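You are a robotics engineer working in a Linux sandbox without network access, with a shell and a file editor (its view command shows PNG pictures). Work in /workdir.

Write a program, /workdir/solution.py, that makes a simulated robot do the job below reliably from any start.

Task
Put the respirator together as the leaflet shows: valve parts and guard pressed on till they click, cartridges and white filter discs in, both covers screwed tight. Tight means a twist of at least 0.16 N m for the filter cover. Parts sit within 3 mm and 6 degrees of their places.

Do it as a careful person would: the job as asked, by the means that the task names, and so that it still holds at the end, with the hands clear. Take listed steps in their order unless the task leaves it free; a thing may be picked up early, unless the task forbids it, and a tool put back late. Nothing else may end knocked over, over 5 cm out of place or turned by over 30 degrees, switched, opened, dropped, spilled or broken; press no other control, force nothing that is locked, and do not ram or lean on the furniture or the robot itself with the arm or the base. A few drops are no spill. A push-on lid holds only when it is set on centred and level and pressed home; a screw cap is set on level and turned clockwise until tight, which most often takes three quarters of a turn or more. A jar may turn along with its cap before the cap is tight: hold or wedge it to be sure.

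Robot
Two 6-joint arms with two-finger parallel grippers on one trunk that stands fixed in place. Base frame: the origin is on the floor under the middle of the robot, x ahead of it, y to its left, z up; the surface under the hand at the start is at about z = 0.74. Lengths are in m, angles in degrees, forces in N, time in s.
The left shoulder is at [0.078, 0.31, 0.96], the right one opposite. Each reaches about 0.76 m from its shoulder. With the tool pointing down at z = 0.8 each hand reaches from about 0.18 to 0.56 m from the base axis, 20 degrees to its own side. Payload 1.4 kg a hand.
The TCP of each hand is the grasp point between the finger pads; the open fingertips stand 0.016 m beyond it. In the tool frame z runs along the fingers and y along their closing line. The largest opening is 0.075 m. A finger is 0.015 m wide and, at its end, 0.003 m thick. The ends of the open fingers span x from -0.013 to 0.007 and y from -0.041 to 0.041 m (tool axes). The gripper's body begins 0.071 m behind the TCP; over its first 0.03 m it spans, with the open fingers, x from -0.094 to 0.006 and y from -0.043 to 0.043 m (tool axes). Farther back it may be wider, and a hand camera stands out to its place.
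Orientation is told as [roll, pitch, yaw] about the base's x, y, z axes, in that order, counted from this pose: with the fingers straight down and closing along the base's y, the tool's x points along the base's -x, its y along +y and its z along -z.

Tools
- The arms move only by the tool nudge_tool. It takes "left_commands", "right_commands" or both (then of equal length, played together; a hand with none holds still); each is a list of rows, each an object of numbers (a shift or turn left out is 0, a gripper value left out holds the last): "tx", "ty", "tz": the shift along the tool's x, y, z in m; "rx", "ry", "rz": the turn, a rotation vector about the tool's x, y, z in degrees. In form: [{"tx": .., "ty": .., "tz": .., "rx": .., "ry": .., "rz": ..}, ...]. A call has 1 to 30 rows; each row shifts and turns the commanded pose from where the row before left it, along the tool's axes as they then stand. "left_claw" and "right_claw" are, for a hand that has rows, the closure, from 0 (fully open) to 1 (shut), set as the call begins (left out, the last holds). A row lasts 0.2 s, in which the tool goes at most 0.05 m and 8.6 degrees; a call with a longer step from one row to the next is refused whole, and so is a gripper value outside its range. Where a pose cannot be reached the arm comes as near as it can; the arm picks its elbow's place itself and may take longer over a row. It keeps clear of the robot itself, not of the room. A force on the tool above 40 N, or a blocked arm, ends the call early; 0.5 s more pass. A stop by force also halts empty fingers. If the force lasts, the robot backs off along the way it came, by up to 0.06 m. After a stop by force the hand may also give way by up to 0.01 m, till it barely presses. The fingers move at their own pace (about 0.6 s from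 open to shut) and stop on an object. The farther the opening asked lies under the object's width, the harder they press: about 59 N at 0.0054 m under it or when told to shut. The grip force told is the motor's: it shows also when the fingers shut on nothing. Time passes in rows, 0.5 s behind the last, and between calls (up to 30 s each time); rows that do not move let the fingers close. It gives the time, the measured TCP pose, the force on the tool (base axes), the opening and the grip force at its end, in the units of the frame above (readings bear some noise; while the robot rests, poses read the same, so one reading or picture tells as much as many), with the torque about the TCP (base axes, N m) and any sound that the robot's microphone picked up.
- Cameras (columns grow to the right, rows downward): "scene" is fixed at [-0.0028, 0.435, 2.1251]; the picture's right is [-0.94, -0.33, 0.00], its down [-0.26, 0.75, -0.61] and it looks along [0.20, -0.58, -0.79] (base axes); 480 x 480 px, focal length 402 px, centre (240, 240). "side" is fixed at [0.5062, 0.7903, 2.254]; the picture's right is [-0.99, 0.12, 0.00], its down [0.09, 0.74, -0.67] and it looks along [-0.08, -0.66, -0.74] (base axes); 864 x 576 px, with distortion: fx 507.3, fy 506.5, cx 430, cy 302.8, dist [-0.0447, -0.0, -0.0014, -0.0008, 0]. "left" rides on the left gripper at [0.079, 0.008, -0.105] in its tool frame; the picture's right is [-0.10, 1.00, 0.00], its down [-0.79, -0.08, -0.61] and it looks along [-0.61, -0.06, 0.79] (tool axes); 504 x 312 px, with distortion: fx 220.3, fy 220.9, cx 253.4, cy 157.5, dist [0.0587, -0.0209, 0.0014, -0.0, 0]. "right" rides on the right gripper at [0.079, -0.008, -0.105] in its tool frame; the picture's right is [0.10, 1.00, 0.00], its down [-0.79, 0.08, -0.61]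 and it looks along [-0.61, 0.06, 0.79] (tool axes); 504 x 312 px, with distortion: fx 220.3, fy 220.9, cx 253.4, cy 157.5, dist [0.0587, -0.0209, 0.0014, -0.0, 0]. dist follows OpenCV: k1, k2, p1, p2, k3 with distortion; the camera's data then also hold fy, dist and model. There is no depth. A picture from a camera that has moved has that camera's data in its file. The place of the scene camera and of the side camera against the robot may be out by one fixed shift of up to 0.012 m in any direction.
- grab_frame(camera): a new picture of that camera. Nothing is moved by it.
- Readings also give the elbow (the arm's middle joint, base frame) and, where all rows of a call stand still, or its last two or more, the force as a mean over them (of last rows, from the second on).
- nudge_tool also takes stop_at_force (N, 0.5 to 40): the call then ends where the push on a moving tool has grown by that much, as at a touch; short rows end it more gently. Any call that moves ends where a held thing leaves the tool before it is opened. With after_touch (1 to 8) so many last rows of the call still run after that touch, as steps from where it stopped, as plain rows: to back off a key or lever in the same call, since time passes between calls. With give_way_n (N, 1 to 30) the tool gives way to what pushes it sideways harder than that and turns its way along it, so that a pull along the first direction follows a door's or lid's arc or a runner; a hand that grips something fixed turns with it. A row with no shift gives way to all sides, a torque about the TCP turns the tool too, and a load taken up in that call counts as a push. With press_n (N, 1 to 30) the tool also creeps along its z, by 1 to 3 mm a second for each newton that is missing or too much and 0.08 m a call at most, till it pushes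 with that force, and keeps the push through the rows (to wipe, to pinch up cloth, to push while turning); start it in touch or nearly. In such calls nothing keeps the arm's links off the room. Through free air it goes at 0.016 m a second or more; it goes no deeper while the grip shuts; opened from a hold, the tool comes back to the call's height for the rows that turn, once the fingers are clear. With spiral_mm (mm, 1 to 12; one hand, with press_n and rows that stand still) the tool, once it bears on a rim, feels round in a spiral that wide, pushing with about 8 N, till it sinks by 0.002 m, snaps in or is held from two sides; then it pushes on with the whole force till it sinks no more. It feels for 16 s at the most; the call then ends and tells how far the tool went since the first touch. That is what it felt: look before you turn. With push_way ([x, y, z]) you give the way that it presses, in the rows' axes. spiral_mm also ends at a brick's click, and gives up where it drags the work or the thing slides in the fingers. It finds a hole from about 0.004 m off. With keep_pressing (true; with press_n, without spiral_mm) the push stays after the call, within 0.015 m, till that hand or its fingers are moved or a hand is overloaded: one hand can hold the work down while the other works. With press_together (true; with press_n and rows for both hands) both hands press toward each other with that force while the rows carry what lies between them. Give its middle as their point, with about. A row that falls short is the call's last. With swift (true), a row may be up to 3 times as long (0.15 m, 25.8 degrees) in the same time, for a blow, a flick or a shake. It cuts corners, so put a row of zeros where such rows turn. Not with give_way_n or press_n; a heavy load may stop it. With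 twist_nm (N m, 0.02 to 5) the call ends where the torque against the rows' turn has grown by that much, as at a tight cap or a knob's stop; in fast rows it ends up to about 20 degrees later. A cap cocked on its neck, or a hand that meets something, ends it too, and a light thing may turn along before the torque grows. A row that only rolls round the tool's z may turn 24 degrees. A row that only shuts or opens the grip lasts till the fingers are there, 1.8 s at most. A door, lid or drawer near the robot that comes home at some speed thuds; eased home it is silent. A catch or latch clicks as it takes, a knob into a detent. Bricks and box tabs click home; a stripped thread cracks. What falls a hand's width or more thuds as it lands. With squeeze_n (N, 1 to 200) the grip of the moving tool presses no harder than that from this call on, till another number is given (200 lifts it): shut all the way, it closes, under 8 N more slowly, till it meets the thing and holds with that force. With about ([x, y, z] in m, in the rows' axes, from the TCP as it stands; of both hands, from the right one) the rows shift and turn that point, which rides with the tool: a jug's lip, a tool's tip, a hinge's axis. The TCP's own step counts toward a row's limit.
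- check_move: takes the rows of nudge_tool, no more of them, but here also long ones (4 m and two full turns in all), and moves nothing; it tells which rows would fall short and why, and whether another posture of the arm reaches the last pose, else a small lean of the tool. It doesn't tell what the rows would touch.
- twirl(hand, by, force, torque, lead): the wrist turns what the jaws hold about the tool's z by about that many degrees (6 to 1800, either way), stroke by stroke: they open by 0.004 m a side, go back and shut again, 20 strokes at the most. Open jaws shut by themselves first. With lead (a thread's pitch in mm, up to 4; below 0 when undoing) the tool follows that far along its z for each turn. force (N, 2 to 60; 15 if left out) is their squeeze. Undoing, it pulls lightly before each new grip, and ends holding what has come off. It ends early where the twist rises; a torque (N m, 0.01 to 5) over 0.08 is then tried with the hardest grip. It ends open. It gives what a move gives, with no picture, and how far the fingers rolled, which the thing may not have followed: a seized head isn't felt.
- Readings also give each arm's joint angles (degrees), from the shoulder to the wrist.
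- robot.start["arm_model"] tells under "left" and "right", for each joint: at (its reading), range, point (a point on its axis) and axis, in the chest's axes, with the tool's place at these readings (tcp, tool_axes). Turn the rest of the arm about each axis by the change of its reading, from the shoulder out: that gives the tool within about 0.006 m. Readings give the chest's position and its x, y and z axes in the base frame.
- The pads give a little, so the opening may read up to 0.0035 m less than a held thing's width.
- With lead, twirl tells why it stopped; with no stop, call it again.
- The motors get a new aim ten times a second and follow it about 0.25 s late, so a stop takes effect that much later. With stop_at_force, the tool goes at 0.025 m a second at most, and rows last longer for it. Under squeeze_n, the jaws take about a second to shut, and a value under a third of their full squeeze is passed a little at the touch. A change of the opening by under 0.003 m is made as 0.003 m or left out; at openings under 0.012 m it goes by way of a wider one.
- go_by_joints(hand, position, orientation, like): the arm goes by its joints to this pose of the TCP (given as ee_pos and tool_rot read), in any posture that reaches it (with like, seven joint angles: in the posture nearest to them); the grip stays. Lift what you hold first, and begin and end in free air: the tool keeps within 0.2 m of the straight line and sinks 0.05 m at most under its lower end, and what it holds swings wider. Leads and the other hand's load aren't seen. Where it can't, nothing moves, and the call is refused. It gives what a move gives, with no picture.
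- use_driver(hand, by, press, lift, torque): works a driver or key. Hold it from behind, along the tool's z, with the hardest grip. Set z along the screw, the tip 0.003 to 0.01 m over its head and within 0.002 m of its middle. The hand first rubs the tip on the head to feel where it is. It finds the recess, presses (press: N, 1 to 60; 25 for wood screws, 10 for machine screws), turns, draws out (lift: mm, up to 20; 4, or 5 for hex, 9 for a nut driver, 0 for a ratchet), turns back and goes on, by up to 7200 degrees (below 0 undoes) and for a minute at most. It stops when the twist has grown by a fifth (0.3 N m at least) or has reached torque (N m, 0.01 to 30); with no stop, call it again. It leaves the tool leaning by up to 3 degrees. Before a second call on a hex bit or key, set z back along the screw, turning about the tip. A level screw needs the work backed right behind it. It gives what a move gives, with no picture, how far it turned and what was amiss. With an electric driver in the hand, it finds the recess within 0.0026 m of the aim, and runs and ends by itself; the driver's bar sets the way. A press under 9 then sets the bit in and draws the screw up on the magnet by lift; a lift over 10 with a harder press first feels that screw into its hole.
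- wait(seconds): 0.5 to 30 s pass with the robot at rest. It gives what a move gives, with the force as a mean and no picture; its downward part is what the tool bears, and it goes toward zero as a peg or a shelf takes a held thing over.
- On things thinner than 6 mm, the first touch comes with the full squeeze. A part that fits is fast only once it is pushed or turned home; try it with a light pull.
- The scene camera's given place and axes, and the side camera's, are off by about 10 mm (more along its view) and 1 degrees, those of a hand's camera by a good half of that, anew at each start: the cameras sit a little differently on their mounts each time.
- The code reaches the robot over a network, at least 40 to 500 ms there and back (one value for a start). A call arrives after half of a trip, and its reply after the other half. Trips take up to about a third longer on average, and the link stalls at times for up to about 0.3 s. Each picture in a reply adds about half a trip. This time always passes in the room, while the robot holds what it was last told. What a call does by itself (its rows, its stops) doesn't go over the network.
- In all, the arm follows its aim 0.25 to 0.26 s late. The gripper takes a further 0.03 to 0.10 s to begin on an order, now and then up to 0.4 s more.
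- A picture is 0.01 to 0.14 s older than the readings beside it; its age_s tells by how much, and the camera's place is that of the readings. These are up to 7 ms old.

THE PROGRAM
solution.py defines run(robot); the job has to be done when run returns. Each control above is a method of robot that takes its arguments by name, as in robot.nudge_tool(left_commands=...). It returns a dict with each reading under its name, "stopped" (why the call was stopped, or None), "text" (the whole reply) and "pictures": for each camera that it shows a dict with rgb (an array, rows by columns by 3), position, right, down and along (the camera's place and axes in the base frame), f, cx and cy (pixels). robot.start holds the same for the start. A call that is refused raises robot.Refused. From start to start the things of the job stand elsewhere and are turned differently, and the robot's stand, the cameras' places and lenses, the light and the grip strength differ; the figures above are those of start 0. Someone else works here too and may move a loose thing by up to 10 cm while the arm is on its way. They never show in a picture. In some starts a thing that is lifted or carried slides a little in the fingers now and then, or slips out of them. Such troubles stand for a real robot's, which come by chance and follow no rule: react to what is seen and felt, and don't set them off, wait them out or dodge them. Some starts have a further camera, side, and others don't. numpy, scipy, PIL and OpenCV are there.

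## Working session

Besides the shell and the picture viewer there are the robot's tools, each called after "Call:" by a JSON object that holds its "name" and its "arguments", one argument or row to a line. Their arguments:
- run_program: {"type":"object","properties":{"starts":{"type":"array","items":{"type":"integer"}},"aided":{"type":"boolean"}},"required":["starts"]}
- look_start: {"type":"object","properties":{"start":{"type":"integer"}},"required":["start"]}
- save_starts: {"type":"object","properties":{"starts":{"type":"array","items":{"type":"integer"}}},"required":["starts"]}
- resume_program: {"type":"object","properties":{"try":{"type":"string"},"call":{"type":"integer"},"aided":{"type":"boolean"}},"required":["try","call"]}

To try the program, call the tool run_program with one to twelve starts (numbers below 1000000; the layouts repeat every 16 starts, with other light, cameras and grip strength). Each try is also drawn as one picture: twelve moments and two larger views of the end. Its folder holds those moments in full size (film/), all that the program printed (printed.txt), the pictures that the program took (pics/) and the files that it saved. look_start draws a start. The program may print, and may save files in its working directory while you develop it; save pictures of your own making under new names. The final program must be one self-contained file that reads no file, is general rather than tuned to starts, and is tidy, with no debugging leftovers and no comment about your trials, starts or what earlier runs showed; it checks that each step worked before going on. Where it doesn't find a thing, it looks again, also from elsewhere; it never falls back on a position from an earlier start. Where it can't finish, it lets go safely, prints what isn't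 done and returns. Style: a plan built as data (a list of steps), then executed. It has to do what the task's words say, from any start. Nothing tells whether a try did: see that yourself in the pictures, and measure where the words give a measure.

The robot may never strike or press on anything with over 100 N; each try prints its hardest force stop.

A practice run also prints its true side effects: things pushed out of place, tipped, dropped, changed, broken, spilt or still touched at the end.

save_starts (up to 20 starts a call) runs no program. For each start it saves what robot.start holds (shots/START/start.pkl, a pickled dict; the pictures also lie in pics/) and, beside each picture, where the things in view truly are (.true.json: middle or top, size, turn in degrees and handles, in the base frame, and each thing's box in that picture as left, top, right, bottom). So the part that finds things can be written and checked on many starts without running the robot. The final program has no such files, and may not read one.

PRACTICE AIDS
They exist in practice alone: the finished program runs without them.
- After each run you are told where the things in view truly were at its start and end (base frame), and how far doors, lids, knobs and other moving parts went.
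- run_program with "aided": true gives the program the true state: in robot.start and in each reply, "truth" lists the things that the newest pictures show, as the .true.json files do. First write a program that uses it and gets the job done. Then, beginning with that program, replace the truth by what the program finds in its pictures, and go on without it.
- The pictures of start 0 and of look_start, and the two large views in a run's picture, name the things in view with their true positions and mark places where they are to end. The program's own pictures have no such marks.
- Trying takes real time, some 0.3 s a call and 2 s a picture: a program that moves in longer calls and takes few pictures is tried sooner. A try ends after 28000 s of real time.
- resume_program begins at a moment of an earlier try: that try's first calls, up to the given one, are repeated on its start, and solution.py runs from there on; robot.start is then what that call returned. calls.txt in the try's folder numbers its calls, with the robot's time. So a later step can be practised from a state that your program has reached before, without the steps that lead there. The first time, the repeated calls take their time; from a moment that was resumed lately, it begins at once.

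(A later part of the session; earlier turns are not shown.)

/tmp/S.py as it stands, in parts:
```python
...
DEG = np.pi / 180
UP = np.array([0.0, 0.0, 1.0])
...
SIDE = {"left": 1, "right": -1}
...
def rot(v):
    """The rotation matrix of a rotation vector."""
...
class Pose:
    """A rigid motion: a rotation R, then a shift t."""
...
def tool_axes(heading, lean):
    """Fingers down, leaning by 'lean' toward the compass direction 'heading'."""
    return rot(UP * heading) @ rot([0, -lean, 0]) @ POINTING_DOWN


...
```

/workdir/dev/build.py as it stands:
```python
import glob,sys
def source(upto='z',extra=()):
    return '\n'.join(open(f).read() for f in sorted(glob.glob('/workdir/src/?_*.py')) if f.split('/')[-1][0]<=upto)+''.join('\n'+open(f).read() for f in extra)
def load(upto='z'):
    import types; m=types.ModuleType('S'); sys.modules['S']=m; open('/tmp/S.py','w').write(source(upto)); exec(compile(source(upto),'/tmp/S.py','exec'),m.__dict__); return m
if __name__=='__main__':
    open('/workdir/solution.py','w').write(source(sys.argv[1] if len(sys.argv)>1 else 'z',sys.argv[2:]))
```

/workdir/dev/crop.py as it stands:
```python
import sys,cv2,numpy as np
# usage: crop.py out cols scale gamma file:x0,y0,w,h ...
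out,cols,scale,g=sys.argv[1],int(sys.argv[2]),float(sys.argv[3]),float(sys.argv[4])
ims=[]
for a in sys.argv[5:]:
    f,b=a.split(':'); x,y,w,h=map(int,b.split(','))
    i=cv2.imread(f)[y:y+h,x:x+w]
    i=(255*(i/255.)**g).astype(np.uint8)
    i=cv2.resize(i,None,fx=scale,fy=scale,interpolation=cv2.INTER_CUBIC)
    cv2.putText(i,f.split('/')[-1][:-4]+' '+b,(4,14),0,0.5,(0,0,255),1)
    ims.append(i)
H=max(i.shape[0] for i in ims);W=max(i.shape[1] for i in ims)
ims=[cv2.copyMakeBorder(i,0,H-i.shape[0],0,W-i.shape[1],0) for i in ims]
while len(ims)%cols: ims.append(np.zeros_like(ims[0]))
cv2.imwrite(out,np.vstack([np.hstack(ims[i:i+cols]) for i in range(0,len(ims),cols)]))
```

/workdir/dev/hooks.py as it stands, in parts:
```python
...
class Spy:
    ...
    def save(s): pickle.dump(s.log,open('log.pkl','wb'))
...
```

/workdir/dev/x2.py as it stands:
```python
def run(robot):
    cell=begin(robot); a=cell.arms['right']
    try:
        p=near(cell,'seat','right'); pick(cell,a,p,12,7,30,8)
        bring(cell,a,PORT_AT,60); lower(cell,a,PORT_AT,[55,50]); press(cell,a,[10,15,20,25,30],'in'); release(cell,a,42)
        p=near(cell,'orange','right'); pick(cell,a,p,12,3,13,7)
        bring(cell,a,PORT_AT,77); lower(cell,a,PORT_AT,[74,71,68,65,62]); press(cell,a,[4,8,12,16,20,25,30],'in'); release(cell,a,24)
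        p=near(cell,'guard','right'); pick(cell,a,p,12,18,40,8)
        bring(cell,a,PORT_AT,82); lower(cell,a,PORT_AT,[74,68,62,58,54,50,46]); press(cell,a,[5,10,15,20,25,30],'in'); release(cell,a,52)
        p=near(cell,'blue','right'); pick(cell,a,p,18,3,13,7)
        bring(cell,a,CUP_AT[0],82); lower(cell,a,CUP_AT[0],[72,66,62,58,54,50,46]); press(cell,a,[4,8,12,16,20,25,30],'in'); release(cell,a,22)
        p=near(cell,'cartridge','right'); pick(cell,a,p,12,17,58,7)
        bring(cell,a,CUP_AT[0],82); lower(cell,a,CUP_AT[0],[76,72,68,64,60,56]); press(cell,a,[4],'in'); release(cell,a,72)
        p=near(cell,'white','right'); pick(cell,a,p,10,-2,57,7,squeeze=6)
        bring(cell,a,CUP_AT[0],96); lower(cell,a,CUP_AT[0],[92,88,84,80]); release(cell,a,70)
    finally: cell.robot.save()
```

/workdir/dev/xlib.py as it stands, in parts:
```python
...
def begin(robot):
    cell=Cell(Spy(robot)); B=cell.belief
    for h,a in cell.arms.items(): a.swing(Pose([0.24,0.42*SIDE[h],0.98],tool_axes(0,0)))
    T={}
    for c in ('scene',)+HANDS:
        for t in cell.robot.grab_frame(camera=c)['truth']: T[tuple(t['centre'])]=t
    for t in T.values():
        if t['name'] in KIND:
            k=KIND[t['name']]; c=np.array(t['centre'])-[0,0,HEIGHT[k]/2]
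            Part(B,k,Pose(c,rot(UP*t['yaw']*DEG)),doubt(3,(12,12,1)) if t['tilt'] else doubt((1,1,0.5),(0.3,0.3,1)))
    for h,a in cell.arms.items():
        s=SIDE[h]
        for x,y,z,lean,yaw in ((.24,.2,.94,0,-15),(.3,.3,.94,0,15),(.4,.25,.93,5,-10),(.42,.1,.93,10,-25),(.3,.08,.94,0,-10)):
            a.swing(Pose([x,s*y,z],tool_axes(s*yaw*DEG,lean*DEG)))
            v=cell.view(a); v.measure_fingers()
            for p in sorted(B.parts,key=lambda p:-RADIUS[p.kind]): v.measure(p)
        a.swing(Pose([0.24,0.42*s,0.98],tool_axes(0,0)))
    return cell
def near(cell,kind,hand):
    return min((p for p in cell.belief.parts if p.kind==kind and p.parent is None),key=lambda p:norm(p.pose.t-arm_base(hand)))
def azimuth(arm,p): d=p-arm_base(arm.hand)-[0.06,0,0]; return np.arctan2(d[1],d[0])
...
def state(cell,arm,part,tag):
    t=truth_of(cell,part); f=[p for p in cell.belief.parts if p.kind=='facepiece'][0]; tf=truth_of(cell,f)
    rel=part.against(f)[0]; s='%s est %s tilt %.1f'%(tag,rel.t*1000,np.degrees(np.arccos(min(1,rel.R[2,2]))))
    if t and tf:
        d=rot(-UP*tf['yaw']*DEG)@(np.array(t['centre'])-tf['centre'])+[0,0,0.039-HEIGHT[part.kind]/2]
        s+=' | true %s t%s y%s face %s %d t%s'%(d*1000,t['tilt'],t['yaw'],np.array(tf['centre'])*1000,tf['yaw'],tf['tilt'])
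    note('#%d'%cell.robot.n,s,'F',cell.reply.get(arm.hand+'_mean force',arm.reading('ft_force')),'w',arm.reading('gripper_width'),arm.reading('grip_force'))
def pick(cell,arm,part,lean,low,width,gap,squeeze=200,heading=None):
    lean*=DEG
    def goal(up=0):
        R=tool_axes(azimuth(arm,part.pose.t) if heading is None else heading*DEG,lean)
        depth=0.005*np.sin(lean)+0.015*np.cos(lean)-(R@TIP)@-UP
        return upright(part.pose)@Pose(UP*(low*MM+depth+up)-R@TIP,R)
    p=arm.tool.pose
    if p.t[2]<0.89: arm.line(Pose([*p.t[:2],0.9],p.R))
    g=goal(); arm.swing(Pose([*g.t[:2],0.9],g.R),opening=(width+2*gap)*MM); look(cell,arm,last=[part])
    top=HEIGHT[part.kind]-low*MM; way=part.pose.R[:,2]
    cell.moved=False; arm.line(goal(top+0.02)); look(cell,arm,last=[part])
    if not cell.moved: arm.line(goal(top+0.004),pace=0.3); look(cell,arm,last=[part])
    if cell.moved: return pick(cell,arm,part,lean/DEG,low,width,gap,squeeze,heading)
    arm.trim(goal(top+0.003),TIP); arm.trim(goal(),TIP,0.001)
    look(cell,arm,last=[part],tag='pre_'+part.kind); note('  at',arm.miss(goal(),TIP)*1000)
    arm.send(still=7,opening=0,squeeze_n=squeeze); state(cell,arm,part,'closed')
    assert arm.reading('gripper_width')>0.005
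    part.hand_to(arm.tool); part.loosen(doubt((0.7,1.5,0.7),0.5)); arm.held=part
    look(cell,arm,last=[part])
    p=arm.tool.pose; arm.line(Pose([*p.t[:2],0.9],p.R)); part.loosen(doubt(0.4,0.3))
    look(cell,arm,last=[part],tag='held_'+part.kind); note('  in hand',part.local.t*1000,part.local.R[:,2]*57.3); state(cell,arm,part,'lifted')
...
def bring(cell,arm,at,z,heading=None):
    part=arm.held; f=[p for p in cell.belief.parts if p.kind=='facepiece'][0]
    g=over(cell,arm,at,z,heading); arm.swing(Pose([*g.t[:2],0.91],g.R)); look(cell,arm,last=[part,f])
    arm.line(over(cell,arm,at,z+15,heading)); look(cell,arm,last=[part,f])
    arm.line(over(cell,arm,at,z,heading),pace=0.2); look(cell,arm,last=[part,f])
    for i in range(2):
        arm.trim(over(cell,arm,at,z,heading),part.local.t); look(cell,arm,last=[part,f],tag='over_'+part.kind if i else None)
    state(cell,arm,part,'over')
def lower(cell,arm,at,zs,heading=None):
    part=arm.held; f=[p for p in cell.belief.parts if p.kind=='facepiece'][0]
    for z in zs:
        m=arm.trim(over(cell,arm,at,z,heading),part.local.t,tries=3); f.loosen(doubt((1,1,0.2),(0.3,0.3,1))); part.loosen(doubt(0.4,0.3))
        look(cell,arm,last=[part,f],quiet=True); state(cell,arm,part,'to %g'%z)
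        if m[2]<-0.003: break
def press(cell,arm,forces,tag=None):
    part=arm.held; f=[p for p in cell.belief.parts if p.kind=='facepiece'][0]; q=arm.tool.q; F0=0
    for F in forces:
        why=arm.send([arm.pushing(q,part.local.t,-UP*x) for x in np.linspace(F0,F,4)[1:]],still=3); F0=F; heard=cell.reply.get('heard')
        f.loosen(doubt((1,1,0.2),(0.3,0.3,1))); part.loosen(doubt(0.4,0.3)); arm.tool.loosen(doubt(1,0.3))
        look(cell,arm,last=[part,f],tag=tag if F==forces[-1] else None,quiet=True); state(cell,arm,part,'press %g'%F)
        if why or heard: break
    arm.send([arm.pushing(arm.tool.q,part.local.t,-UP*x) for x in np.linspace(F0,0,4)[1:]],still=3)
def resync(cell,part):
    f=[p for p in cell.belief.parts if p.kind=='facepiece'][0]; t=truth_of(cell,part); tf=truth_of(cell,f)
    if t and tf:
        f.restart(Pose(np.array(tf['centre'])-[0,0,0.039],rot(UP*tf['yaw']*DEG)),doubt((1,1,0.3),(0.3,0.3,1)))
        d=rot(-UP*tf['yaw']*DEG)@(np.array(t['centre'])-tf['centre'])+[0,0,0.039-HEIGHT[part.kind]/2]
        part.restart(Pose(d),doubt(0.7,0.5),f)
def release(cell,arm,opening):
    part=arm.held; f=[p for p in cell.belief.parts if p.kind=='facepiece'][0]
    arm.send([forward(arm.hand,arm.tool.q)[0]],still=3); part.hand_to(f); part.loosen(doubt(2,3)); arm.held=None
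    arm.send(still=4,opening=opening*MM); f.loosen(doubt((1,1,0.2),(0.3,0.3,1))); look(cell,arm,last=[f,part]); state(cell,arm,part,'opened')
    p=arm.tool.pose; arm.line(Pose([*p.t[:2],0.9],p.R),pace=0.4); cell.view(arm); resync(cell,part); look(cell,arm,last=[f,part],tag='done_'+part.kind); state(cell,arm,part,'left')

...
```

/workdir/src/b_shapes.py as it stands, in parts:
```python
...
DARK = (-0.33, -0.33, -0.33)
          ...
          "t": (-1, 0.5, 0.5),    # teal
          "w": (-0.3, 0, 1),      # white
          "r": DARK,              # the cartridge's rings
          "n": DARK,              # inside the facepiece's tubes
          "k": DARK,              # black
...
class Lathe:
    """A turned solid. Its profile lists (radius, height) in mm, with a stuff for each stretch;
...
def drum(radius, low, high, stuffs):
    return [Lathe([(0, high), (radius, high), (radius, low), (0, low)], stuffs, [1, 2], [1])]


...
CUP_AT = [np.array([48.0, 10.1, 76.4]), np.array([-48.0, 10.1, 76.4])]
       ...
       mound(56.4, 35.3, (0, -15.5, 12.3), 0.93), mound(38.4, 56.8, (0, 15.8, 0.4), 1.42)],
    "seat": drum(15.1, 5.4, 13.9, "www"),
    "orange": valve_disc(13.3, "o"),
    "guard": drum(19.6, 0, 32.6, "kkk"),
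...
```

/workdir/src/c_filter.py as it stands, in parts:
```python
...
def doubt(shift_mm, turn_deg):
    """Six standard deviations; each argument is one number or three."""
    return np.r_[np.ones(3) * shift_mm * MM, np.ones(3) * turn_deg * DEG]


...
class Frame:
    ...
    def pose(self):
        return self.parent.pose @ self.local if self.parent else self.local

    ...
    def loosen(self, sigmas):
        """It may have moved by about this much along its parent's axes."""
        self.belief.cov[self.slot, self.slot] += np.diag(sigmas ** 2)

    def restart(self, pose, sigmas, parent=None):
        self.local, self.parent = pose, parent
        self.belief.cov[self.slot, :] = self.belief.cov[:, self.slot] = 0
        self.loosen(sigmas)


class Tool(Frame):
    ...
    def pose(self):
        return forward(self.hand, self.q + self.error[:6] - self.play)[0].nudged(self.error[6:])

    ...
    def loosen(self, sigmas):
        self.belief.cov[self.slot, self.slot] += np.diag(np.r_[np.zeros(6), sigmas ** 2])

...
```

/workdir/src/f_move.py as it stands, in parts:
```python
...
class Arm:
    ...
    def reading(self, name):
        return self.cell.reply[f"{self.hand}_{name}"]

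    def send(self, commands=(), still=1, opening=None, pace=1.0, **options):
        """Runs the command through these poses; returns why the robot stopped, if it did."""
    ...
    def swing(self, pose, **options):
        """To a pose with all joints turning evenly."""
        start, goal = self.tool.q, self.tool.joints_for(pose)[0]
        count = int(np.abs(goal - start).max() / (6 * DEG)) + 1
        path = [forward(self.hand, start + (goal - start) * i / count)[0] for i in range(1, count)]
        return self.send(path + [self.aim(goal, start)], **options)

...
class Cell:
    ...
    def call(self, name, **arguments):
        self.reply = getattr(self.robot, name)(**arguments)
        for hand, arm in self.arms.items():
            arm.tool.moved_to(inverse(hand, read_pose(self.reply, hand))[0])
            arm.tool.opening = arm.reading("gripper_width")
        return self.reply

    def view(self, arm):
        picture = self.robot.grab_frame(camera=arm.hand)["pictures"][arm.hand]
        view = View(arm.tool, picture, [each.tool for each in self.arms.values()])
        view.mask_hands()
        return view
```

```bash
cd /workdir/runs/015_start1 && cut -c1-175 log.txt | sed 's/face \[/f[/; s/  */ /g' | head -120
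```

```text
 look #40 pre_seat ora:88 sea:50
 at [0.7 0.2 0.5]
#41 closed est [-101.4 -131.4 1.9] tilt 8.6 | true [-102.6 -130.5 5. ] t15 y-15.0 f[ 472. -148. 787.] -88 t0 F [-2.12, -1.24, 1.14] w 0.0288 49.9
 look #44 held_seat blu:100 sea:89
 in hand [ 0.8 0.7 20.5] [-12.8 2.5 -55.8]
#44 lifted est [-104. -132.4 130.6] tilt 9.7 | true [-102.6 -130.5 132. ] t15 y-15.0 f[ 472. -148. 787.] -88 t0 F [0.0, -0.6, -2.0] w 0.0288 49.6
 look #61 over_seat sea:72 fac:84
#61 over est [ -0.1 -50.9 60.7] tilt 2.5 | true [ 1.3 -50.1 62. ] t8 y-36.0 f[ 472. -148. 787.] -88 t0 F [0.9, 0.2, 0.1] w 0.0288 50.0
#65 to 55 est [ -0.3 -51. 56.6] tilt 3.0 | true [ 0.3 -50. 58. ] t8 y-36.0 f[ 472. -148. 787.] -88 t0 F [-4.2, -1.5, 1.9] w 0.0288 49.8
#69 to 50 est [ -1.5 -51.8 53.9] tilt 3.6 | true [ 0.2 -51. 55. ] t9 y-36.0 f[ 473. -148. 787.] -88 t0 F [-3.8, -0.1, 6.0] w 0.0288 49.1
#71 press 10 est [ -1.3 -52.2 54.3] tilt 3.9 | true [ 0.2 -51. 54. ] t9 y-36.0 f[ 473. -148. 787.] -88 t0 F [0.84, 0.51, 8.69] w 0.0288 49.4
#73 press 15 est [ -1.5 -51.8 54.1] tilt 4.0 | true [ 0.2 -51. 54. ] t8 y-36.0 f[ 473. -148. 787.] -88 t0 F [1.44, 0.71, 14.12] w 0.0288 49.9
#75 press 20 est [ -1.4 -51.6 53.8] tilt 4.1 | true [ 0.2 -51. 54. ] t8 y-36.0 f[ 473. -148. 787.] -88 t0 F [1.06, 0.47, 17.46] w 0.0288 49.6
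#77 press 25 est [ -0.7 -51.2 53.8] tilt 4.6 | true [ 0.2 -51. 53. ] t6 y-35.0 f[ 473. -148. 786.] -88 t0 F [-0.61, 0.63, 21.47] w 0.0288 49.8
 look #79 in sea:78 fac:75
#79 press 30 est [ -0.3 -51.4 54. ] tilt 4.4 | true [ 0.2 -51. 52. ] t5 y-35.0 f[ 473. -148. 786.] -88 t0 F [0.82, 0.39, 25.45] w 0.0288 49.9
 #80 nudge_tool {'heard': 'snap'}
#83 opened est [ -2.1 -46.7 59.4] tilt 2.3 | true [ 0.2 -51. 52. ] t0 y-35.0 f[ 473. -148. 787.] -88 t0 F [1.99, 0.87, 0.64] w 0.0421 0.1
 look #86 done_seat fac:83 sea:100
#86 left est [ 0. -51.6 51.8] tilt 0.1 | true [ 0.2 -51. 52. ] t0 y-35.0 f[ 473. -148. 787.] -88 t0 F [5.5, 1.7, -0.4] w 0.0421 0.1
 look #95 pre_orange gua:96 ora:100
 at [-0.6 -0.4 -0.5]
#96 closed est [ 0.1 -150.4 -1.2] tilt 0.8 | true [ -0.2 -150.1 -0. ] t0 y-88.0 f[ 473. -148. 787.] -88 t0 F [-0.79, -0.89, 1.87] w 0.0049 50.1
```

```bash
cd /workdir/runs/015_start1 && ls pics | tail -8 | tr '\n' ' '; python3 ../../dev/crop.py ../../dev/a.png 3 5 0.8 pics/040_right.png:190,80,120,100 pics/044_right.png:190,80,120,100 pics/086_right.png:190,20,120,100 pics/092_right.png:190,60,120,100 pics/095_right.png:190,80,120,100 pics/079_right.png:190,80,120,100; python3 -c "
import cv2; i=cv2.imread('../../dev/a.png'); cv2.imwrite('../../dev/a.png',i[::-1,::-1])"
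```

```text
110_right.json 110_right.png 112_right.json 112_right.png 114_right.json 114_right.png 118_right.json 118_right.png [ WARN:0@0.007] global loadsave.cpp:275 findDecoder imread_('pics/040_right.png'): can't open/read file: check file path/integrity
Traceback (most recent call last):
  File "/workdir/runs/015_start1/../../dev/crop.py", line 7, in <module>
    i=cv2.imread(f)[y:y+h,x:x+w]
      ~~~~~~~~~~~~~^^^^^^^^^^^^^
TypeError: 'NoneType' object is not subscriptable
```

```bash
cd /workdir && cat > dev/show.py <<'E'
import sys,cv2,pickle,glob,numpy as np
# usage: show.py run cols scale x,y,w,h(upright coords) idx...
run,cols,sc,box=sys.argv[1],int(sys.argv[2]),float(sys.argv[3]),list(map(int,sys.argv[4].split(',')))
L=pickle.load(open(glob.glob(f'/workdir/runs/{run}*/log.pkl')[0],'rb')); ims=[]
for a in sys.argv[5:]:
    b=box
    if ':' in a: a,bb=a.split(':'); b=list(map(int,bb.split(',')))+box[2:]
    i=int(a)
    while L[i][0]!='grab_frame': i+=1
    p=list(L[i][2]['pictures'].values())[0]['rgb']
    if not isinstance(p,np.ndarray): p=cv2.imdecode(np.frombuffer(p,np.uint8),1)
    im=p[::-1,::-1,::-1][b[1]:b[1]+b[3],b[0]:b[0]+b[2]]
    im=cv2.resize((255*(im/255.)**0.75).astype(np.uint8),None,fx=sc,fy=sc,interpolation=cv2.INTER_CUBIC); cv2.putText(im,str(i),(4,14),0,0.5,(0,0,255),1); ims.append(im)
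while len(ims)%cols: ims.append(np.zeros_like(ims[0]))
cv2.imwrite('/workdir/dev/a.png',np.vstack([np.hstack(ims[i:i+cols]) for i in range(0,len(ims),cols)]))
E
python3 dev/show.py 015 3 5 195,115,110,95 40 44 79 86:195,190 91:195,150 95
```

```text
(no output)
```

View /workdir/dev/a.png

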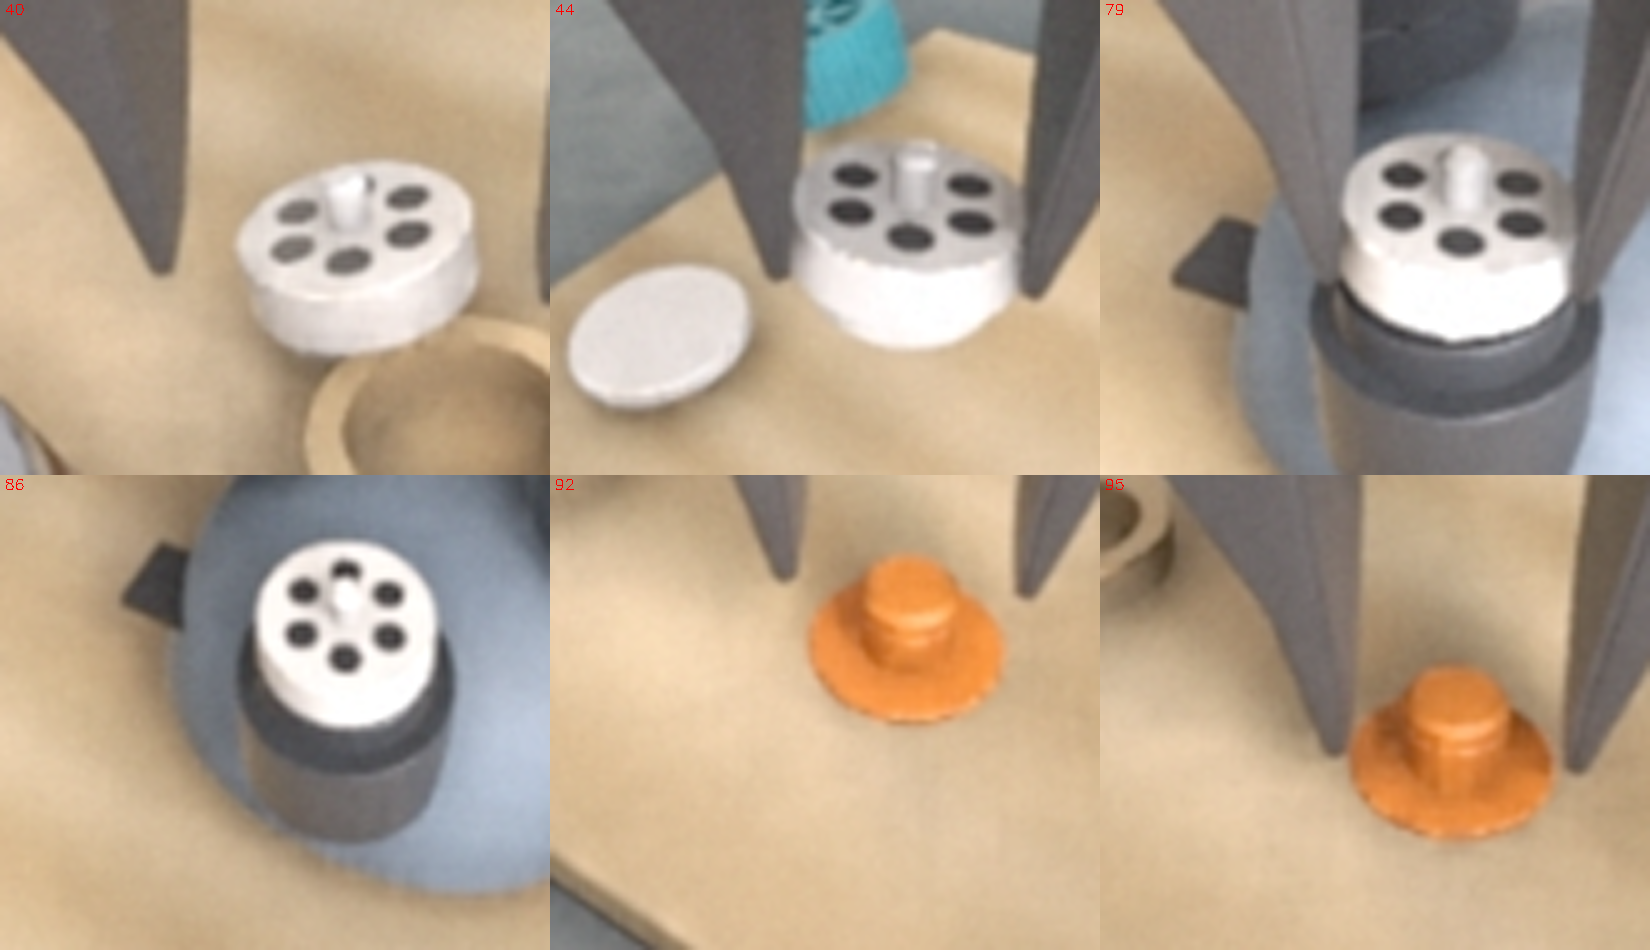

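```bash
cd /workdir && python3 - <<'E'
s=open('src/b_shapes.py').read()
s=s.replace('''    "seat": drum(15.1, 5.4, 13.9, "www"),
''','''    "seat": [Lathe([(0, 22), (2.7, 22), (2.7, 14), (15, 14), (15, 5), (11.5, 5), (11.5, 0), (0, 0)], "w" * 7, [3, 4, 6], [3, 5])]
    + [Lathe([(0, 14.05), (2.8, 14.05)], "r", [1], at=(9 * np.cos(a), 9 * np.sin(a), 0)) for a in np.arange(6) * 60 * DEG],
''')
s=s.replace('''          "w": (-0.3, 0, 1),      # white
          "r": DARK,              # the cartridge's rings
''','''          "r": DARK,              # the cartridge's rings and the seat's holes
          "w": (-0.3, 0, 1),      # white
''')
open('src/b_shapes.py','w').write(s)
s=open('dev/xlib.py').read()
s=s.replace("assert arm.reading('gripper_width')>0.005","assert arm.reading('gripper_width')>0.002")
s=s.replace("part.loosen(doubt((0.7,1.5,0.7),0.5))","part.loosen(doubt((0.7,1.5,0.7),3 if part.kind=='seat' else 0.7))")
s=s.replace("part.restart(Pose(d),","part.restart(Pose(d,rot(UP*(t['yaw']-tf['yaw'])*DEG)),")
s=s.replace("doubt(3,(12,12,1)) if t['tilt'] else doubt((1,1,0.5),(0.3,0.3,1))","doubt(2,(7,7,5)) if t['tilt'] else doubt((1,1,0.5),(0.3,0.3,2))")
open('dev/xlib.py','w').write(s)
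s=open('dev/x2.py').read()
s=s.replace("12,3,13,7)","12,3,13,7,squeeze=15)").replace("18,3,13,7)","18,3,13,7,squeeze=15)")
open('dev/x2.py','w').write(s)
E
python3 dev/build.py f dev/hooks.py dev/xlib.py dev/x2.py
```

```text
(no output)
```

Call:
{"name": "run_program", "arguments": {
  "starts": [1],
  "aided": true
}}

```text
start 1: the program crashed; ended at 380 s after 247 calls; force stops 0; side effects: none; picture: runs/016_start1/film.png
truly, at the start (base frame, m): respirator facepiece middle [0.472, -0.148, 0.787], turned -88.0 degrees; filter cartridge middle [0.262, -0.056, 0.759], turned 175.0 degrees; white filter disc middle [0.364, 0.114, 0.758], turned -88.0 degrees; filter cartridge middle [0.265, -0.252, 0.759], turned 141.0 degrees; white filter disc middle [0.383, -0.416, 0.758], turned -88.0 degrees; valve seat middle [0.337, -0.051, 0.76], turned -16.0 degrees; orange valve disc middle [0.323, -0.153, 0.754], turned -88.0 degrees; valve guard middle [0.346, -0.217, 0.765], turned 89.0 degrees; blue valve disc middle [0.574, -0.023, 0.752], turned 136.0 degrees; filter cover middle [0.5, 0.193, 0.763], turned 21.0 degrees; blue valve disc middle [0.277, -0.356, 0.753], turned -142.0 degrees; filter cover middle [0.592, -0.428, 0.763], turned -96.0 degrees; respirator board middle [0.423, -0.15, 0.748], turned -88.0 degrees; respirator leaflet middle [0.707, -0.15, 0.873], turned -90.0 degrees
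truly, at the end (base frame, m): respirator facepiece middle [0.472, -0.147, 0.787], turned -88.0 degrees; filter cartridge middle [0.261, -0.056, 0.759], turned 175.0 degrees; white filter disc middle [0.364, 0.114, 0.758], turned -88.0 degrees; filter cartridge middle [0.264, -0.252, 0.759], turned 141.0 degrees; white filter disc middle [0.383, -0.416, 0.758], turned -88.0 degrees; valve seat middle [0.421, -0.149, 0.811], turned -34.0 degrees; orange valve disc middle [0.421, -0.149, 0.821], turned -93.0 degrees; valve guard middle [0.421, -0.149, 0.815], turned 106.0 degrees; blue valve disc middle [0.575, -0.023, 0.752], turned 136.0 degrees; filter cover middle [0.5, 0.193, 0.763], turned 21.0 degrees; blue valve disc middle [0.277, -0.356, 0.753], turned -142.0 degrees; filter cover middle [0.593, -0.428, 0.763], turned -96.0 degrees; respirator board middle [0.423, -0.15, 0.748], turned -88.0 degrees
Traceback (most recent call last):
  File "solution.py", line 901, in run
    p=near(cell,'blue','right'); pick(cell,a,p,18,3,13,7,squeeze=15)
                                 ~~~~^^^^^^^^^^^^^^^^^^^^^^^^^^^^^^^
  File "solution.py", line 845, in pick
    assert arm.reading('gripper_width')>0.002
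           ^^^^^^^^^^^^^^^^^^^^^^^^^^^^^^^^^^
AssertionError
```

```bash
cd /workdir/runs/016_start1 && cut -c1-175 log.txt | sed 's/face \[/f[/; s/  */ /g' | head -120
```

```text
 look #39 pre_seat car:78 sea:97
 at [ 0.2 -1.2 -0.5]
#40 closed est [-100.7 -130.9 -0.3] tilt 5.7 | true [-101.7 -131.5 1. ] t5 y-15.0 f[ 472. -148. 787.] -88 t0 F [-0.73, -0.46, 1.42] w 0.0286 49.8
 look #43 held_seat blu:100 sea:94
 in hand [ 0.8 -0.1 24. ] [-11.5 -0.1 -56.1]
#43 lifted est [ -99.6 -132.6 128.1] tilt 6.8 | true [ -99.7 -133.6 130. ] t5 y-15.0 f[ 472. -148. 787.] -88 t0 F [-0.1, 0.7, -2.0] w 0.0286 50.0
 look #56 over_seat sea:80 fac:81
#56 over est [ 0.1 -52. 59.5] tilt 0.8 | true [ 1.1 -54.1 62. ] t2 y-34.0 f[ 472. -148. 787.] -88 t0 F [4.0, 1.9, -1.1] w 0.0286 50.6
#60 to 55 est [ -0.3 -50.9 54.5] tilt 1.1 | true [ 0.1 -53. 57. ] t2 y-34.0 f[ 472. -148. 787.] -88 t0 F [3.6, 0.7, -1.0] w 0.0286 49.8
#64 to 50 est [ -1. -49.3 51. ] tilt 1.4 | true [ 0.2 -52. 54. ] t2 y-34.0 f[ 472. -148. 787.] -88 t0 F [-1.5, 0.0, 2.9] w 0.0286 49.6
#66 press 10 est [ -1. -49.3 50.3] tilt 1.5 | true [ 0.2 -52. 53. ] t2 y-34.0 f[ 471. -148. 787.] -88 t0 F [-0.66, -0.46, 7.91] w 0.0286 50.0
#68 press 15 est [ -1.2 -49.2 49.9] tilt 1.7 | true [ 0.2 -52. 53. ] t2 y-34.0 f[ 471. -148. 787.] -88 t0 F [0.08, 0.58, 13.46] w 0.0286 50.2
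#70 press 20 est [ -1.4 -48.6 49.5] tilt 1.8 | true [ 0.2 -52. 53. ] t2 y-34.0 f[ 471. -148. 787.] -88 t0 F [0.88, 0.3, 18.82] w 0.0286 50.5
 #71 nudge_tool {'heard': 'snap'}
#72 press 25 est [ -1.8 -48.1 48.5] tilt 1.6 | true [ -0.7 -52. 51. ] t1 y-34.0 f[ 471. -148. 788.] -87 t1 F [0.63, 0.55, 22.03] w 0.0286 50.1
#76 opened est [ -2.1 -47. 48.8] tilt 0.8 | true [ -0.7 -51. 52. ] t0 y-34.0 f[ 471. -148. 787.] -87 t0 F [-1.26, -0.46, 0.08] w 0.0416 0.1
 look #79 done_seat fac:76 sea:98
#79 left est [ -0.4 -50.8 51.1] tilt 0.6 | true [ -0.7 -51. 52. ] t0 y-34.0 f[ 471. -148. 787.] -87 t0 F [5.1, 2.1, -1.7] w 0.0416 0.0
 look #88 pre_orange gua:98 ora:94
 at [-0.2 -0.1 -1.2]
#89 closed est [ -1.5 -148. -1.1] tilt 0.7 | true [ -2.8 -148.1 -0. ] t0 y-88.0 f[ 471. -148. 787.] -87 t0 F [-1.24, -0.37, 1.54] w 0.0056 16.8
 look #92 held_orange sea:100 ora:0
 in hand [ 1.2 -0. 18.7] [-11.5 0.1 -56.1]
#92 lifted est [ 1.8 -152.5 130.1] tilt 0.7 | true [ 0. -152.2 132. ] t0 y-88.0 f[ 471. -148. 787.] -87 t0 F [-1.0, -1.1, -3.0] w 0.0056 16.9
 look #109 over_orange ora:100 fac:83
#109 over est [ -0.1 -51.4 77.3] tilt 0.7 | true [ -0.7 -51. 79. ] t1 y-95.0 f[ 471. -148. 787.] -87 t0 F [-3.3, -1.1, 0.6] w 0.0122 16.8
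#113 to 74 est [ 0.5 -52.6 73.8] tilt 0.5 | true [ -0.7 -52. 75. ] t1 y-94.0 f[ 471. -148. 787.] -87 t0 F [-3.0, -1.2, 0.4] w 0.0122 16.7
#116 to 71 est [ 0.1 -51.7 71.9] tilt 0.4 | true [ -0.6 -50. 73. ] t1 y-94.0 f[ 471. -148. 787.] -87 t0 F [-1.9, -0.2, 1.3] w 0.0122 16.6
#120 to 68 est [ 0.3 -52.4 67.5] tilt 0.7 | true [ -0.7 -52. 68. ] t1 y-94.0 f[ 472. -148. 787.] -87 t0 F [-4.7, -1.9, 3.7] w 0.0122 16.6
#124 to 65 est [ 0.3 -52.4 67.6] tilt 0.7 | true [ -0.7 -51. 68. ] t1 y-94.0 f[ 472. -148. 787.] -87 t0 F [-2.8, -2.2, 4.4] w 0.0122 16.5
#128 to 62 est [ 0.1 -52.1 67. ] tilt 1.0 | true [ -0.7 -51. 68. ] t1 y-94.0 f[ 472. -148. 787.] -87 t0 F [-5.2, -2.6, 9.4] w 0.0122 16.4
#130 press 4 est [ 0.2 -52.2 67. ] tilt 0.8 | true [ -0.7 -51. 68. ] t1 y-94.0 f[ 472. -148. 787.] -87 t0 F [3.32, 1.28, 4.79] w 0.0122 16.5
#132 press 8 est [ 0.3 -52.5 67.3] tilt 0.9 | true [ -0.7 -51. 68. ] t1 y-94.0 f[ 472. -148. 787.] -87 t0 F [-2.18, -0.8, 6.9] w 0.0122 17.2
#134 press 12 est [ 0. -51.8 66.6] tilt 0.6 | true [ -0.7 -51. 68. ] t0 y-94.0 f[ 472. -148. 787.] -87 t0 F [0.74, 0.2, 11.56] w 0.0122 16.6
#136 press 16 est [ 0. -51.7 66.2] tilt 0.7 | true [ -0.7 -51. 68. ] t0 y-93.0 f[ 472. -148. 787.] -87 t0 F [-0.29, -0.01, 14.51] w 0.0122 17.0
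 #137 nudge_tool {'heard': 'snap'}
#138 press 20 est [ 0.2 -52.2 64.7] tilt 0.7 | true [ -0.7 -52. 67. ] t0 y-93.0 f[ 472. -148. 787.] -87 t0 F [1.88, 1.03, 18.94] w 0.0122 16.8
#142 opened est [ -0.6 -51.3 64.9] tilt 2.5 | true [ -0.7 -52. 67. ] t0 y-93.0 f[ 472. -148. 787.] -87 t0 F [-1.17, -0.43, 0.25] w 0.0241 0.1
 look #145 done_orange fac:74 ora:100
#145 left est [ -0.1 -51.8 67. ] tilt 0.1 | true [ -0.7 -52. 67. ] t0 y-93.0 f[ 472. -148. 787.] -87 t0 F [-4.8, -0.7, -3.1] w 0.0241 0.1
 look #149 cov:63 cov:67 car:88 car:44 whi:95 sea:66 ora:100 gua:4 RESEED 0.922077922077922
 look #168 pre_guard blu:100 gua:89
 at [ 1. -0.2 0.3]
#169 closed est [ 117.3 -146.3 -1.1] tilt 0.3 | true [ 116.5 -146.3 -0. ] t0 y89.0 f[ 472. -148. 787.] -87 t0 F [-0.61, -0.29, 0.18] w 0.0387 50.3
 look #172 held_guard ora:88 gua:100
 in hand [ 2.5 0. 33.6] [-10.5 -0.1 -56.3]
#172 lifted est [ 117.8 -148.5 115.4] tilt 0.2 | true [ 116.3 -149.3 116. ] t0 y89.0 f[ 472. -148. 787.] -87 t0 F [0.1, -0.6, -2.4] w 0.0387 50.5
 look #183 over_guard gua:84 fac:82
#183 over est [ 0.4 -51.8 80.7] tilt 0.5 | true [ -0.7 -52. 82. ] t1 y106.0 f[ 472. -148. 787.] -87 t0 F [1.3, 0.7, -1.0] w 0.0387 49.8
#187 to 74 est [ 0.2 -51.7 74. ] tilt 0.4 | true [ -0.7 -52. 75. ] t1 y106.0 f[ 472. -148. 787.] -87 t0 F [-2.1, -0.6, 0.6] w 0.0387 49.9
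#191 to 68 est [ 0.9 -53.5 66.9] tilt 1.0 | true [ -0.8 -53. 68. ] t2 y106.0 f[ 472. -148. 787.] -87 t0 F [-3.6, -1.9, -0.2] w 0.0387 49.9
#195 to 62 est [ 0.3 -51.8 61.2] tilt 0.8 | true [ -0.7 -52. 62. ] t2 y106.0 f[ 472. -148. 787.] -87 t0 F [-0.9, -0.7, -0.2] w 0.0387 49.1
#198 to 58 est [ -0.1 -51.1 58.9] tilt 0.9 | true [ -1.7 -51. 60. ] t2 y106.0 f[ 472. -148. 787.] -87 t0 F [-4.8, -1.2, 0.3] w 0.0387 49.3
#200 to 54 est [ -0.2 -51.6 53.3] tilt 1.7 | true [ -1.7 -51. 55. ] t2 y106.0 f[ 472. -148. 787.] -87 t0 F [-3.0, -1.5, 1.1] w 0.0387 50.0
#204 to 50 est [ -0.2 -51.2 50.9] tilt 2.1 | true [ 0.2 -51. 52. ] t3 y106.0 f[ 472. -147. 787.] -88 t0 F [0.0, -0.3, 2.7] w 0.0387 50.0
#208 to 46 est [ -0.2 -50.8 50. ] tilt 2.2 | true [ 0.2 -51. 51. ] t3 y106.0 f[ 472. -147. 787.] -88 t0 F [-5.2, -2.0, 6.0] w 0.0387 50.1
#210 press 5 est [ -0.1 -50.9 50.7] tilt 2.3 | true [ 0.2 -51. 52. ] t3 y106.0 f[ 472. -147. 787.] -88 t0 F [1.4, 0.63, 4.77] w 0.0387 49.7
#212 press 10 est [ -0.2 -50.8 49.8] tilt 2.1 | true [ 0.2 -51. 51. ] t3 y106.0 f[ 472. -147. 787.] -88 t0 F [0.28, -0.15, 8.92] w 0.0387 50.0
#214 press 15 est [ -0.2 -50.7 49.6] tilt 1.9 | true [ 0.2 -51. 51. ] t3 y106.0 f[ 472. -147. 787.] -88 t0 F [-2.31, -1.01, 13.31] w 0.0387 50.0
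 #215 nudge_tool {'heard': 'snap'}
#216 press 20 est [ 0.2 -51.9 48.9] tilt 2.0 | true [ 0.2 -52. 50. ] t0 y106.0 f[ 472. -147. 787.] -88 t0 F [-0.07, -0.62, 18.13] w 0.0387 49.3
#220 opened est [ 0.3 -52. 50.5] tilt 3.5 | true [ 0.2 -51. 50. ] t0 y106.0 f[ 472. -147. 787.] -88 t0 F [-0.01, 0.03, -0.1] w 0.0517 0.1
 look #223 done_guard fac:75 gua:91
#223 left est [ -0.3 -51.4 49.9] tilt 0.2 | true [ 0.2 -51. 50. ] t0 y106.0 f[ 472. -147. 787.] -88 t0 F [2.8, 0.8, -1.0] w 0.0517 0.0
 #224 nudge_tool {'right hand out of reach, approached as far as the arm can': "row 12 (row 12: the arm would meet the robot's body; short by 0.006 m and 1.0 degrees)"}
 #226 nudge_tool {'right hand out of reach, approached as far as the arm can': "row 3 (row 3: the arm would meet the robot's body; short by 0.023 m and 1.0 degrees)"}
 #228 nudge_tool {'right hand out of reach, approached as far as the arm can': "row 1 (row 1: the arm would meet the robot's body; short by 0.011 m and 0.0 degrees)"}
 #230 nudge_tool {'right hand out of reach, approached as far as the arm can': "row 1 (row 1: the arm would meet the robot's body; short by 0.003 m and 0.0 degrees)"}
 #231 nudge_tool {'right hand out of reach, approached as far as the arm can': "row 1 (row 1: the arm would meet the robot's body; short by 0.036 m and 7.0 degrees)"}
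 #232 nudge_tool {'right hand out of reach, approached as far as the arm can': "row 1 (row 1: the arm would meet the robot's body; short by 0.037 m and 7.0 degrees)"}
 #233 nudge_tool {'right hand out of reach, approached as far as the arm can': "row 1 (row 1: the arm would meet the robot's body; short by 0.038 m and 7.0 degrees)"}
 #234 nudge_tool {'right hand out of reach, approached as far as the arm can': "row 1 (row 1: the arm would meet the robot's body; short by 0.038 m and 7.0 degrees)"}
 #235 nudge_tool {'right hand out of reach, approached as far as the arm can': "row 1 (row 1: the arm would meet the robot's body; short by 0.038 m and 6.0 degrees)"}
 #236 nudge_tool {'right hand out of reach, approached as far as the arm can': "row 1 (row 1: the arm would meet the robot's body; short by 0.029 m and 5.0 degrees)"}
 #237 nudge_tool {'right hand out of reach, approached as far as the arm can': "row 1 (row 1: the arm would meet the robot's body; short by 0.04 m and 7.0 degrees)"}
 #238 nudge_tool {'right hand out of reach, approached as far as the arm can': "row 1 (row 1: the arm would meet the robot's body; short by 0.003 m and 0.0 degrees)"}
 #239 nudge_tool {'right hand out of reach, approached as far as the arm can': "row 1 (row 1: the arm would meet the robot's body; short by 0.028 m and 4.0 degrees)"}
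 #240 nudge_tool {'right hand out of reach, approached as far as the arm can': "row 1 (row 1: the arm would meet the robot's body; short by 0.036 m and 5.0 degrees)"}
 #241 nudge_tool {'right hand out of reach, approached as far as the arm can': "row 1 (row 1: the arm would meet the robot's body; short by 0.04 m and 5.0 degrees)"}
 #242 nudge_tool {'right hand out of reach, approached as far as the arm can': "row 1 (row 1: the arm would meet the robot's body; short by 0.041 m and 6.0 degrees)"}
 #243 nudge_tool {'right hand out of reach, approached as far as the arm can': "row 1 (row 1: the arm would meet the robot's body; short by 0.038 m and 6.0 degrees)"}
 #244 nudge_tool {'right hand out of reach, approached as far as the arm can': "row 1 (row 1: the arm would meet the robot's body; short by 0.04 m and 6.0 degrees)"}
 #245 nudge_tool {'right hand out of reach, approached as far as the arm can': "row 1 (row 1: the arm would meet the robot's body; short by 0.038 m and 7.0 degrees)"}
 look #246 pre_blue gua:0 blu:0
 at [ 6.8 -6.1 -71.2]
#247 closed est [ 199.3 -201.1 -2.2] tilt 26.8 | true [ 202.1 -202.2 -1. ] t28 y-142.0 f[ 472. -147. 787.] -88 t0 F [1.72, -0.55, 0.03] w 0.0 0.0
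```

```bash
cd /workdir && python3 dev/show.py 016 4 4 195,115,110,95 88 90 92 94 96 109 138 216 && python3 - <<'E'
import pickle
L=pickle.load(open('/workdir/runs/016_start1/log.pkl','rb'))
for i in range(86,112):
    n,kw,r=L[i]
    if n=='nudge_tool': print(i,r['time'],r['right_gripper_width'],r['right_grip_force'],r['right_ee_pos'],{k:v for k,v in kw.items() if 'commands' not in k})
    else: print(i,[(t['centre'],t['tilt'],t['yaw']) for t in r['truth'] if 'orange' in t['name']])
E
head -5 runs/016_start1/calls.txt | cut -c1-200; sed -n '222,226p' runs/016_start1/calls.txt | cut -c1-200
```

```text
86 138.9 0.0266 0.1 [0.3197, -0.1553, 0.7799] {}
87 141.1 0.0266 0.0 [0.3206, -0.1549, 0.7685] {}
88 [([0.323, -0.153, 0.754], 0, -88.0)]
89 145.6 0.0056 16.8 [0.3203, -0.1541, 0.7669] {'squeeze_n': 15, 'right_claw': 1.0}
90 [([0.323, -0.153, 0.754], 0, -88.0)]
91 148.7 0.0056 16.9 [0.3163, -0.1567, 0.9] {}
92 [([0.319, -0.156, 0.886], 0, -88.0)]
93 151.8 0.0056 16.6 [0.4135, -0.1535, 0.9102] {}
94 [([0.415, -0.152, 0.897], 1, -94.0)]
95 154.3 0.0056 16.5 [0.4194, -0.1523, 0.8609] {}
96 [([0.421, -0.151, 0.848], 0, -95.0)]
97 157.4 0.0121 16.0 [0.4202, -0.1506, 0.845] {}
98 [([0.422, -0.151, 0.831], 0, -95.0)]
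99 160.1 0.0122 16.7 [0.4172, -0.1516, 0.8443] {}
100 161.8 0.0122 16.9 [0.4192, -0.1503, 0.8467] {}
101 163.3 0.0122 16.6 [0.4194, -0.1505, 0.8484] {}
102 164.7 0.0122 16.8 [0.4184, -0.1515, 0.8482] {}
103 166.2 0.0122 16.4 [0.42, -0.1505, 0.8479] {}
104 167.7 0.0122 16.9 [0.4185, -0.1505, 0.8476] {}
105 [([0.421, -0.15, 0.834], 1, -95.0)]
106 170.0 0.0122 16.4 [0.4186, -0.1507, 0.8467] {}
107 171.6 0.0122 17.0 [0.4177, -0.1514, 0.8464] {}
108 173.0 0.0122 16.8 [0.4184, -0.1508, 0.8462] {}
109 [([0.42, -0.15, 0.833], 1, -95.0)]
110 175.6 0.0122 16.7 [0.4206, -0.1506, 0.8441] {}
111 177.3 0.0122 17.2 [0.4174, -0.1514, 0.8425] {}
1 3.5 s nudge_tool
2 6.4 s nudge_tool
3 6.9 s grab_frame
4 7.7 s grab_frame
5 8.4 s grab_frame
222 344.1 s grab_frame
223 344.9 s grab_frame
224 348.7 s nudge_tool
225 349.2 s grab_frame
226 351.2 s nudge_tool
```

View /workdir/dev/a.png

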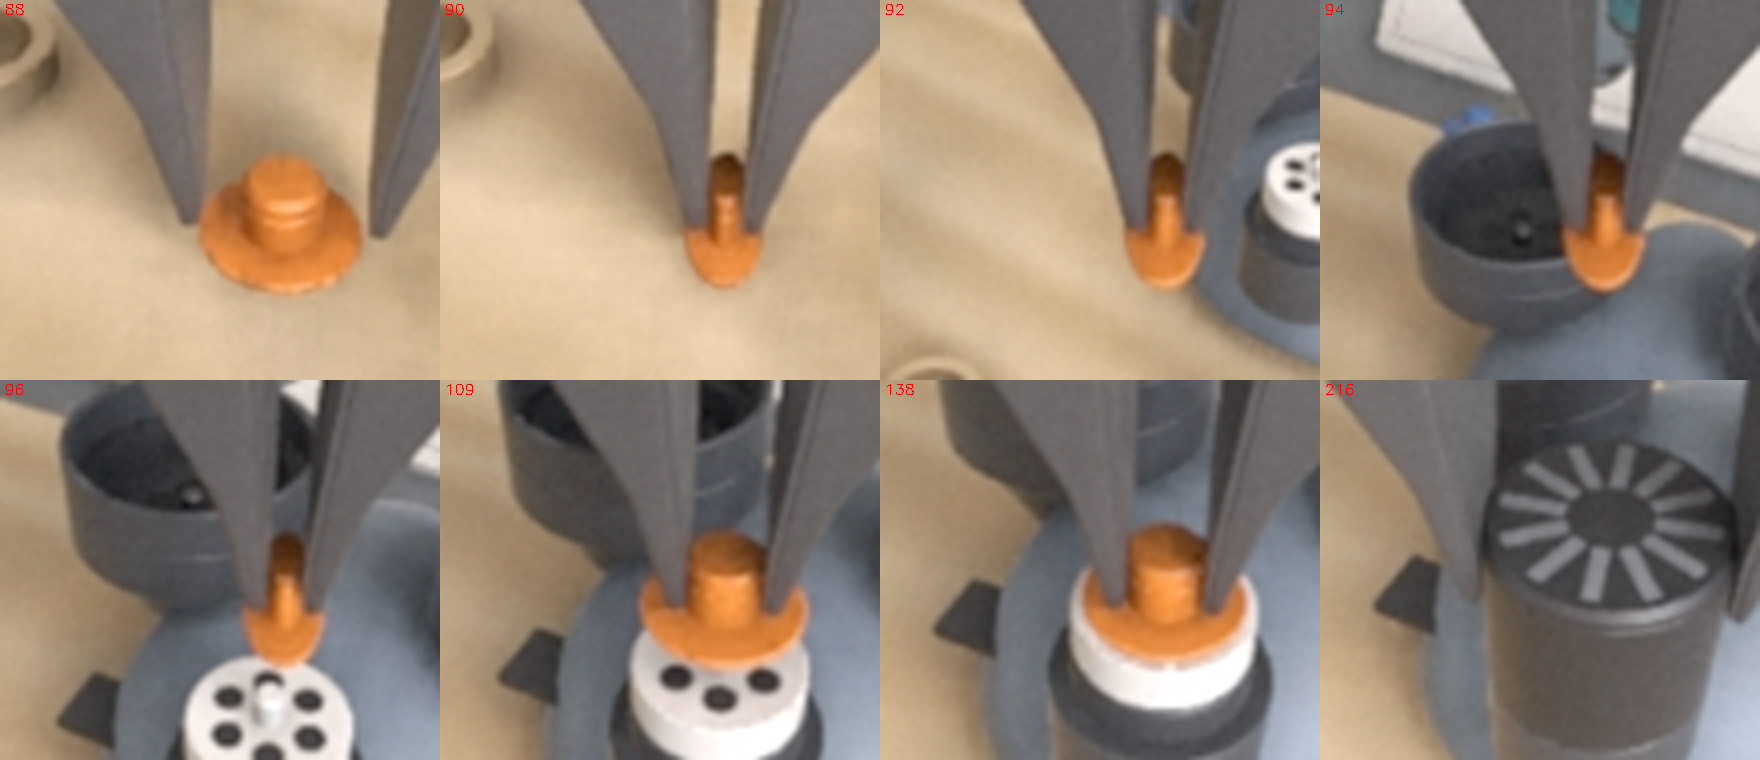

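```bash
cd /workdir && python3 - <<'E'
s=open('dev/xlib.py').read()
s=s.replace("p.kind==kind and p.parent is None)","p.kind==kind and p.parent is None and p.pose.t[2]<0.78)")
s=s.replace("    arm.send(still=7,opening=0,squeeze_n=squeeze); state(cell,arm,part,'closed')","""    for sq in np.atleast_1d(squeeze).tolist(): arm.send(still=9,opening=0,squeeze_n=sq); state(cell,arm,part,'closed')""")
s=s.replace("    for h,a in cell.arms.items(): a.swing(Pose([0.24,0.42*SIDE[h],0.98],tool_axes(0,0)))","""    for h,a in cell.arms.items():
        a.cell.call('go_by_joints',hand=h,position=a.reading('ee_pos'),orientation=a.reading('tool_rot'),like=a.reading('joint angles')) if cell.reply['time']>1 else 0
        a.swing(Pose([0.24,0.42*SIDE[h],0.98],tool_axes(0,0)),opening=0.075)""")
open('dev/xlib.py','w').write(s)
E
cat > dev/x2.py <<'E'
def run(robot):
    cell=begin(robot); a=cell.arms['right']
    try:
        p=near(cell,'blue','right'); pick(cell,a,p,18,3,13,7,squeeze=[1,2,4],heading=-70)
        bring(cell,a,CUP_AT[0],82); lower(cell,a,CUP_AT[0],[72,66,62,58,54,50,46]); a.send(still=5,opening=0,squeeze_n=20); press(cell,a,[4,8,12,16,20,25,30],'in'); release(cell,a,22)
        p=near(cell,'cartridge','right'); pick(cell,a,p,5,17,58,7)
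        bring(cell,a,CUP_AT[0],82); lower(cell,a,CUP_AT[0],[76,72,68,64,60,56]); press(cell,a,[4],'in'); release(cell,a,72)
        p=near(cell,'white','right'); pick(cell,a,p,10,-2,57,7,squeeze=6)
        bring(cell,a,CUP_AT[0],96); lower(cell,a,CUP_AT[0],[92,88,84,80]); release(cell,a,70)
    finally: cell.robot.save()
E
python3 dev/build.py f dev/hooks.py dev/xlib.py dev/x2.py
```

```text
(no output)
```

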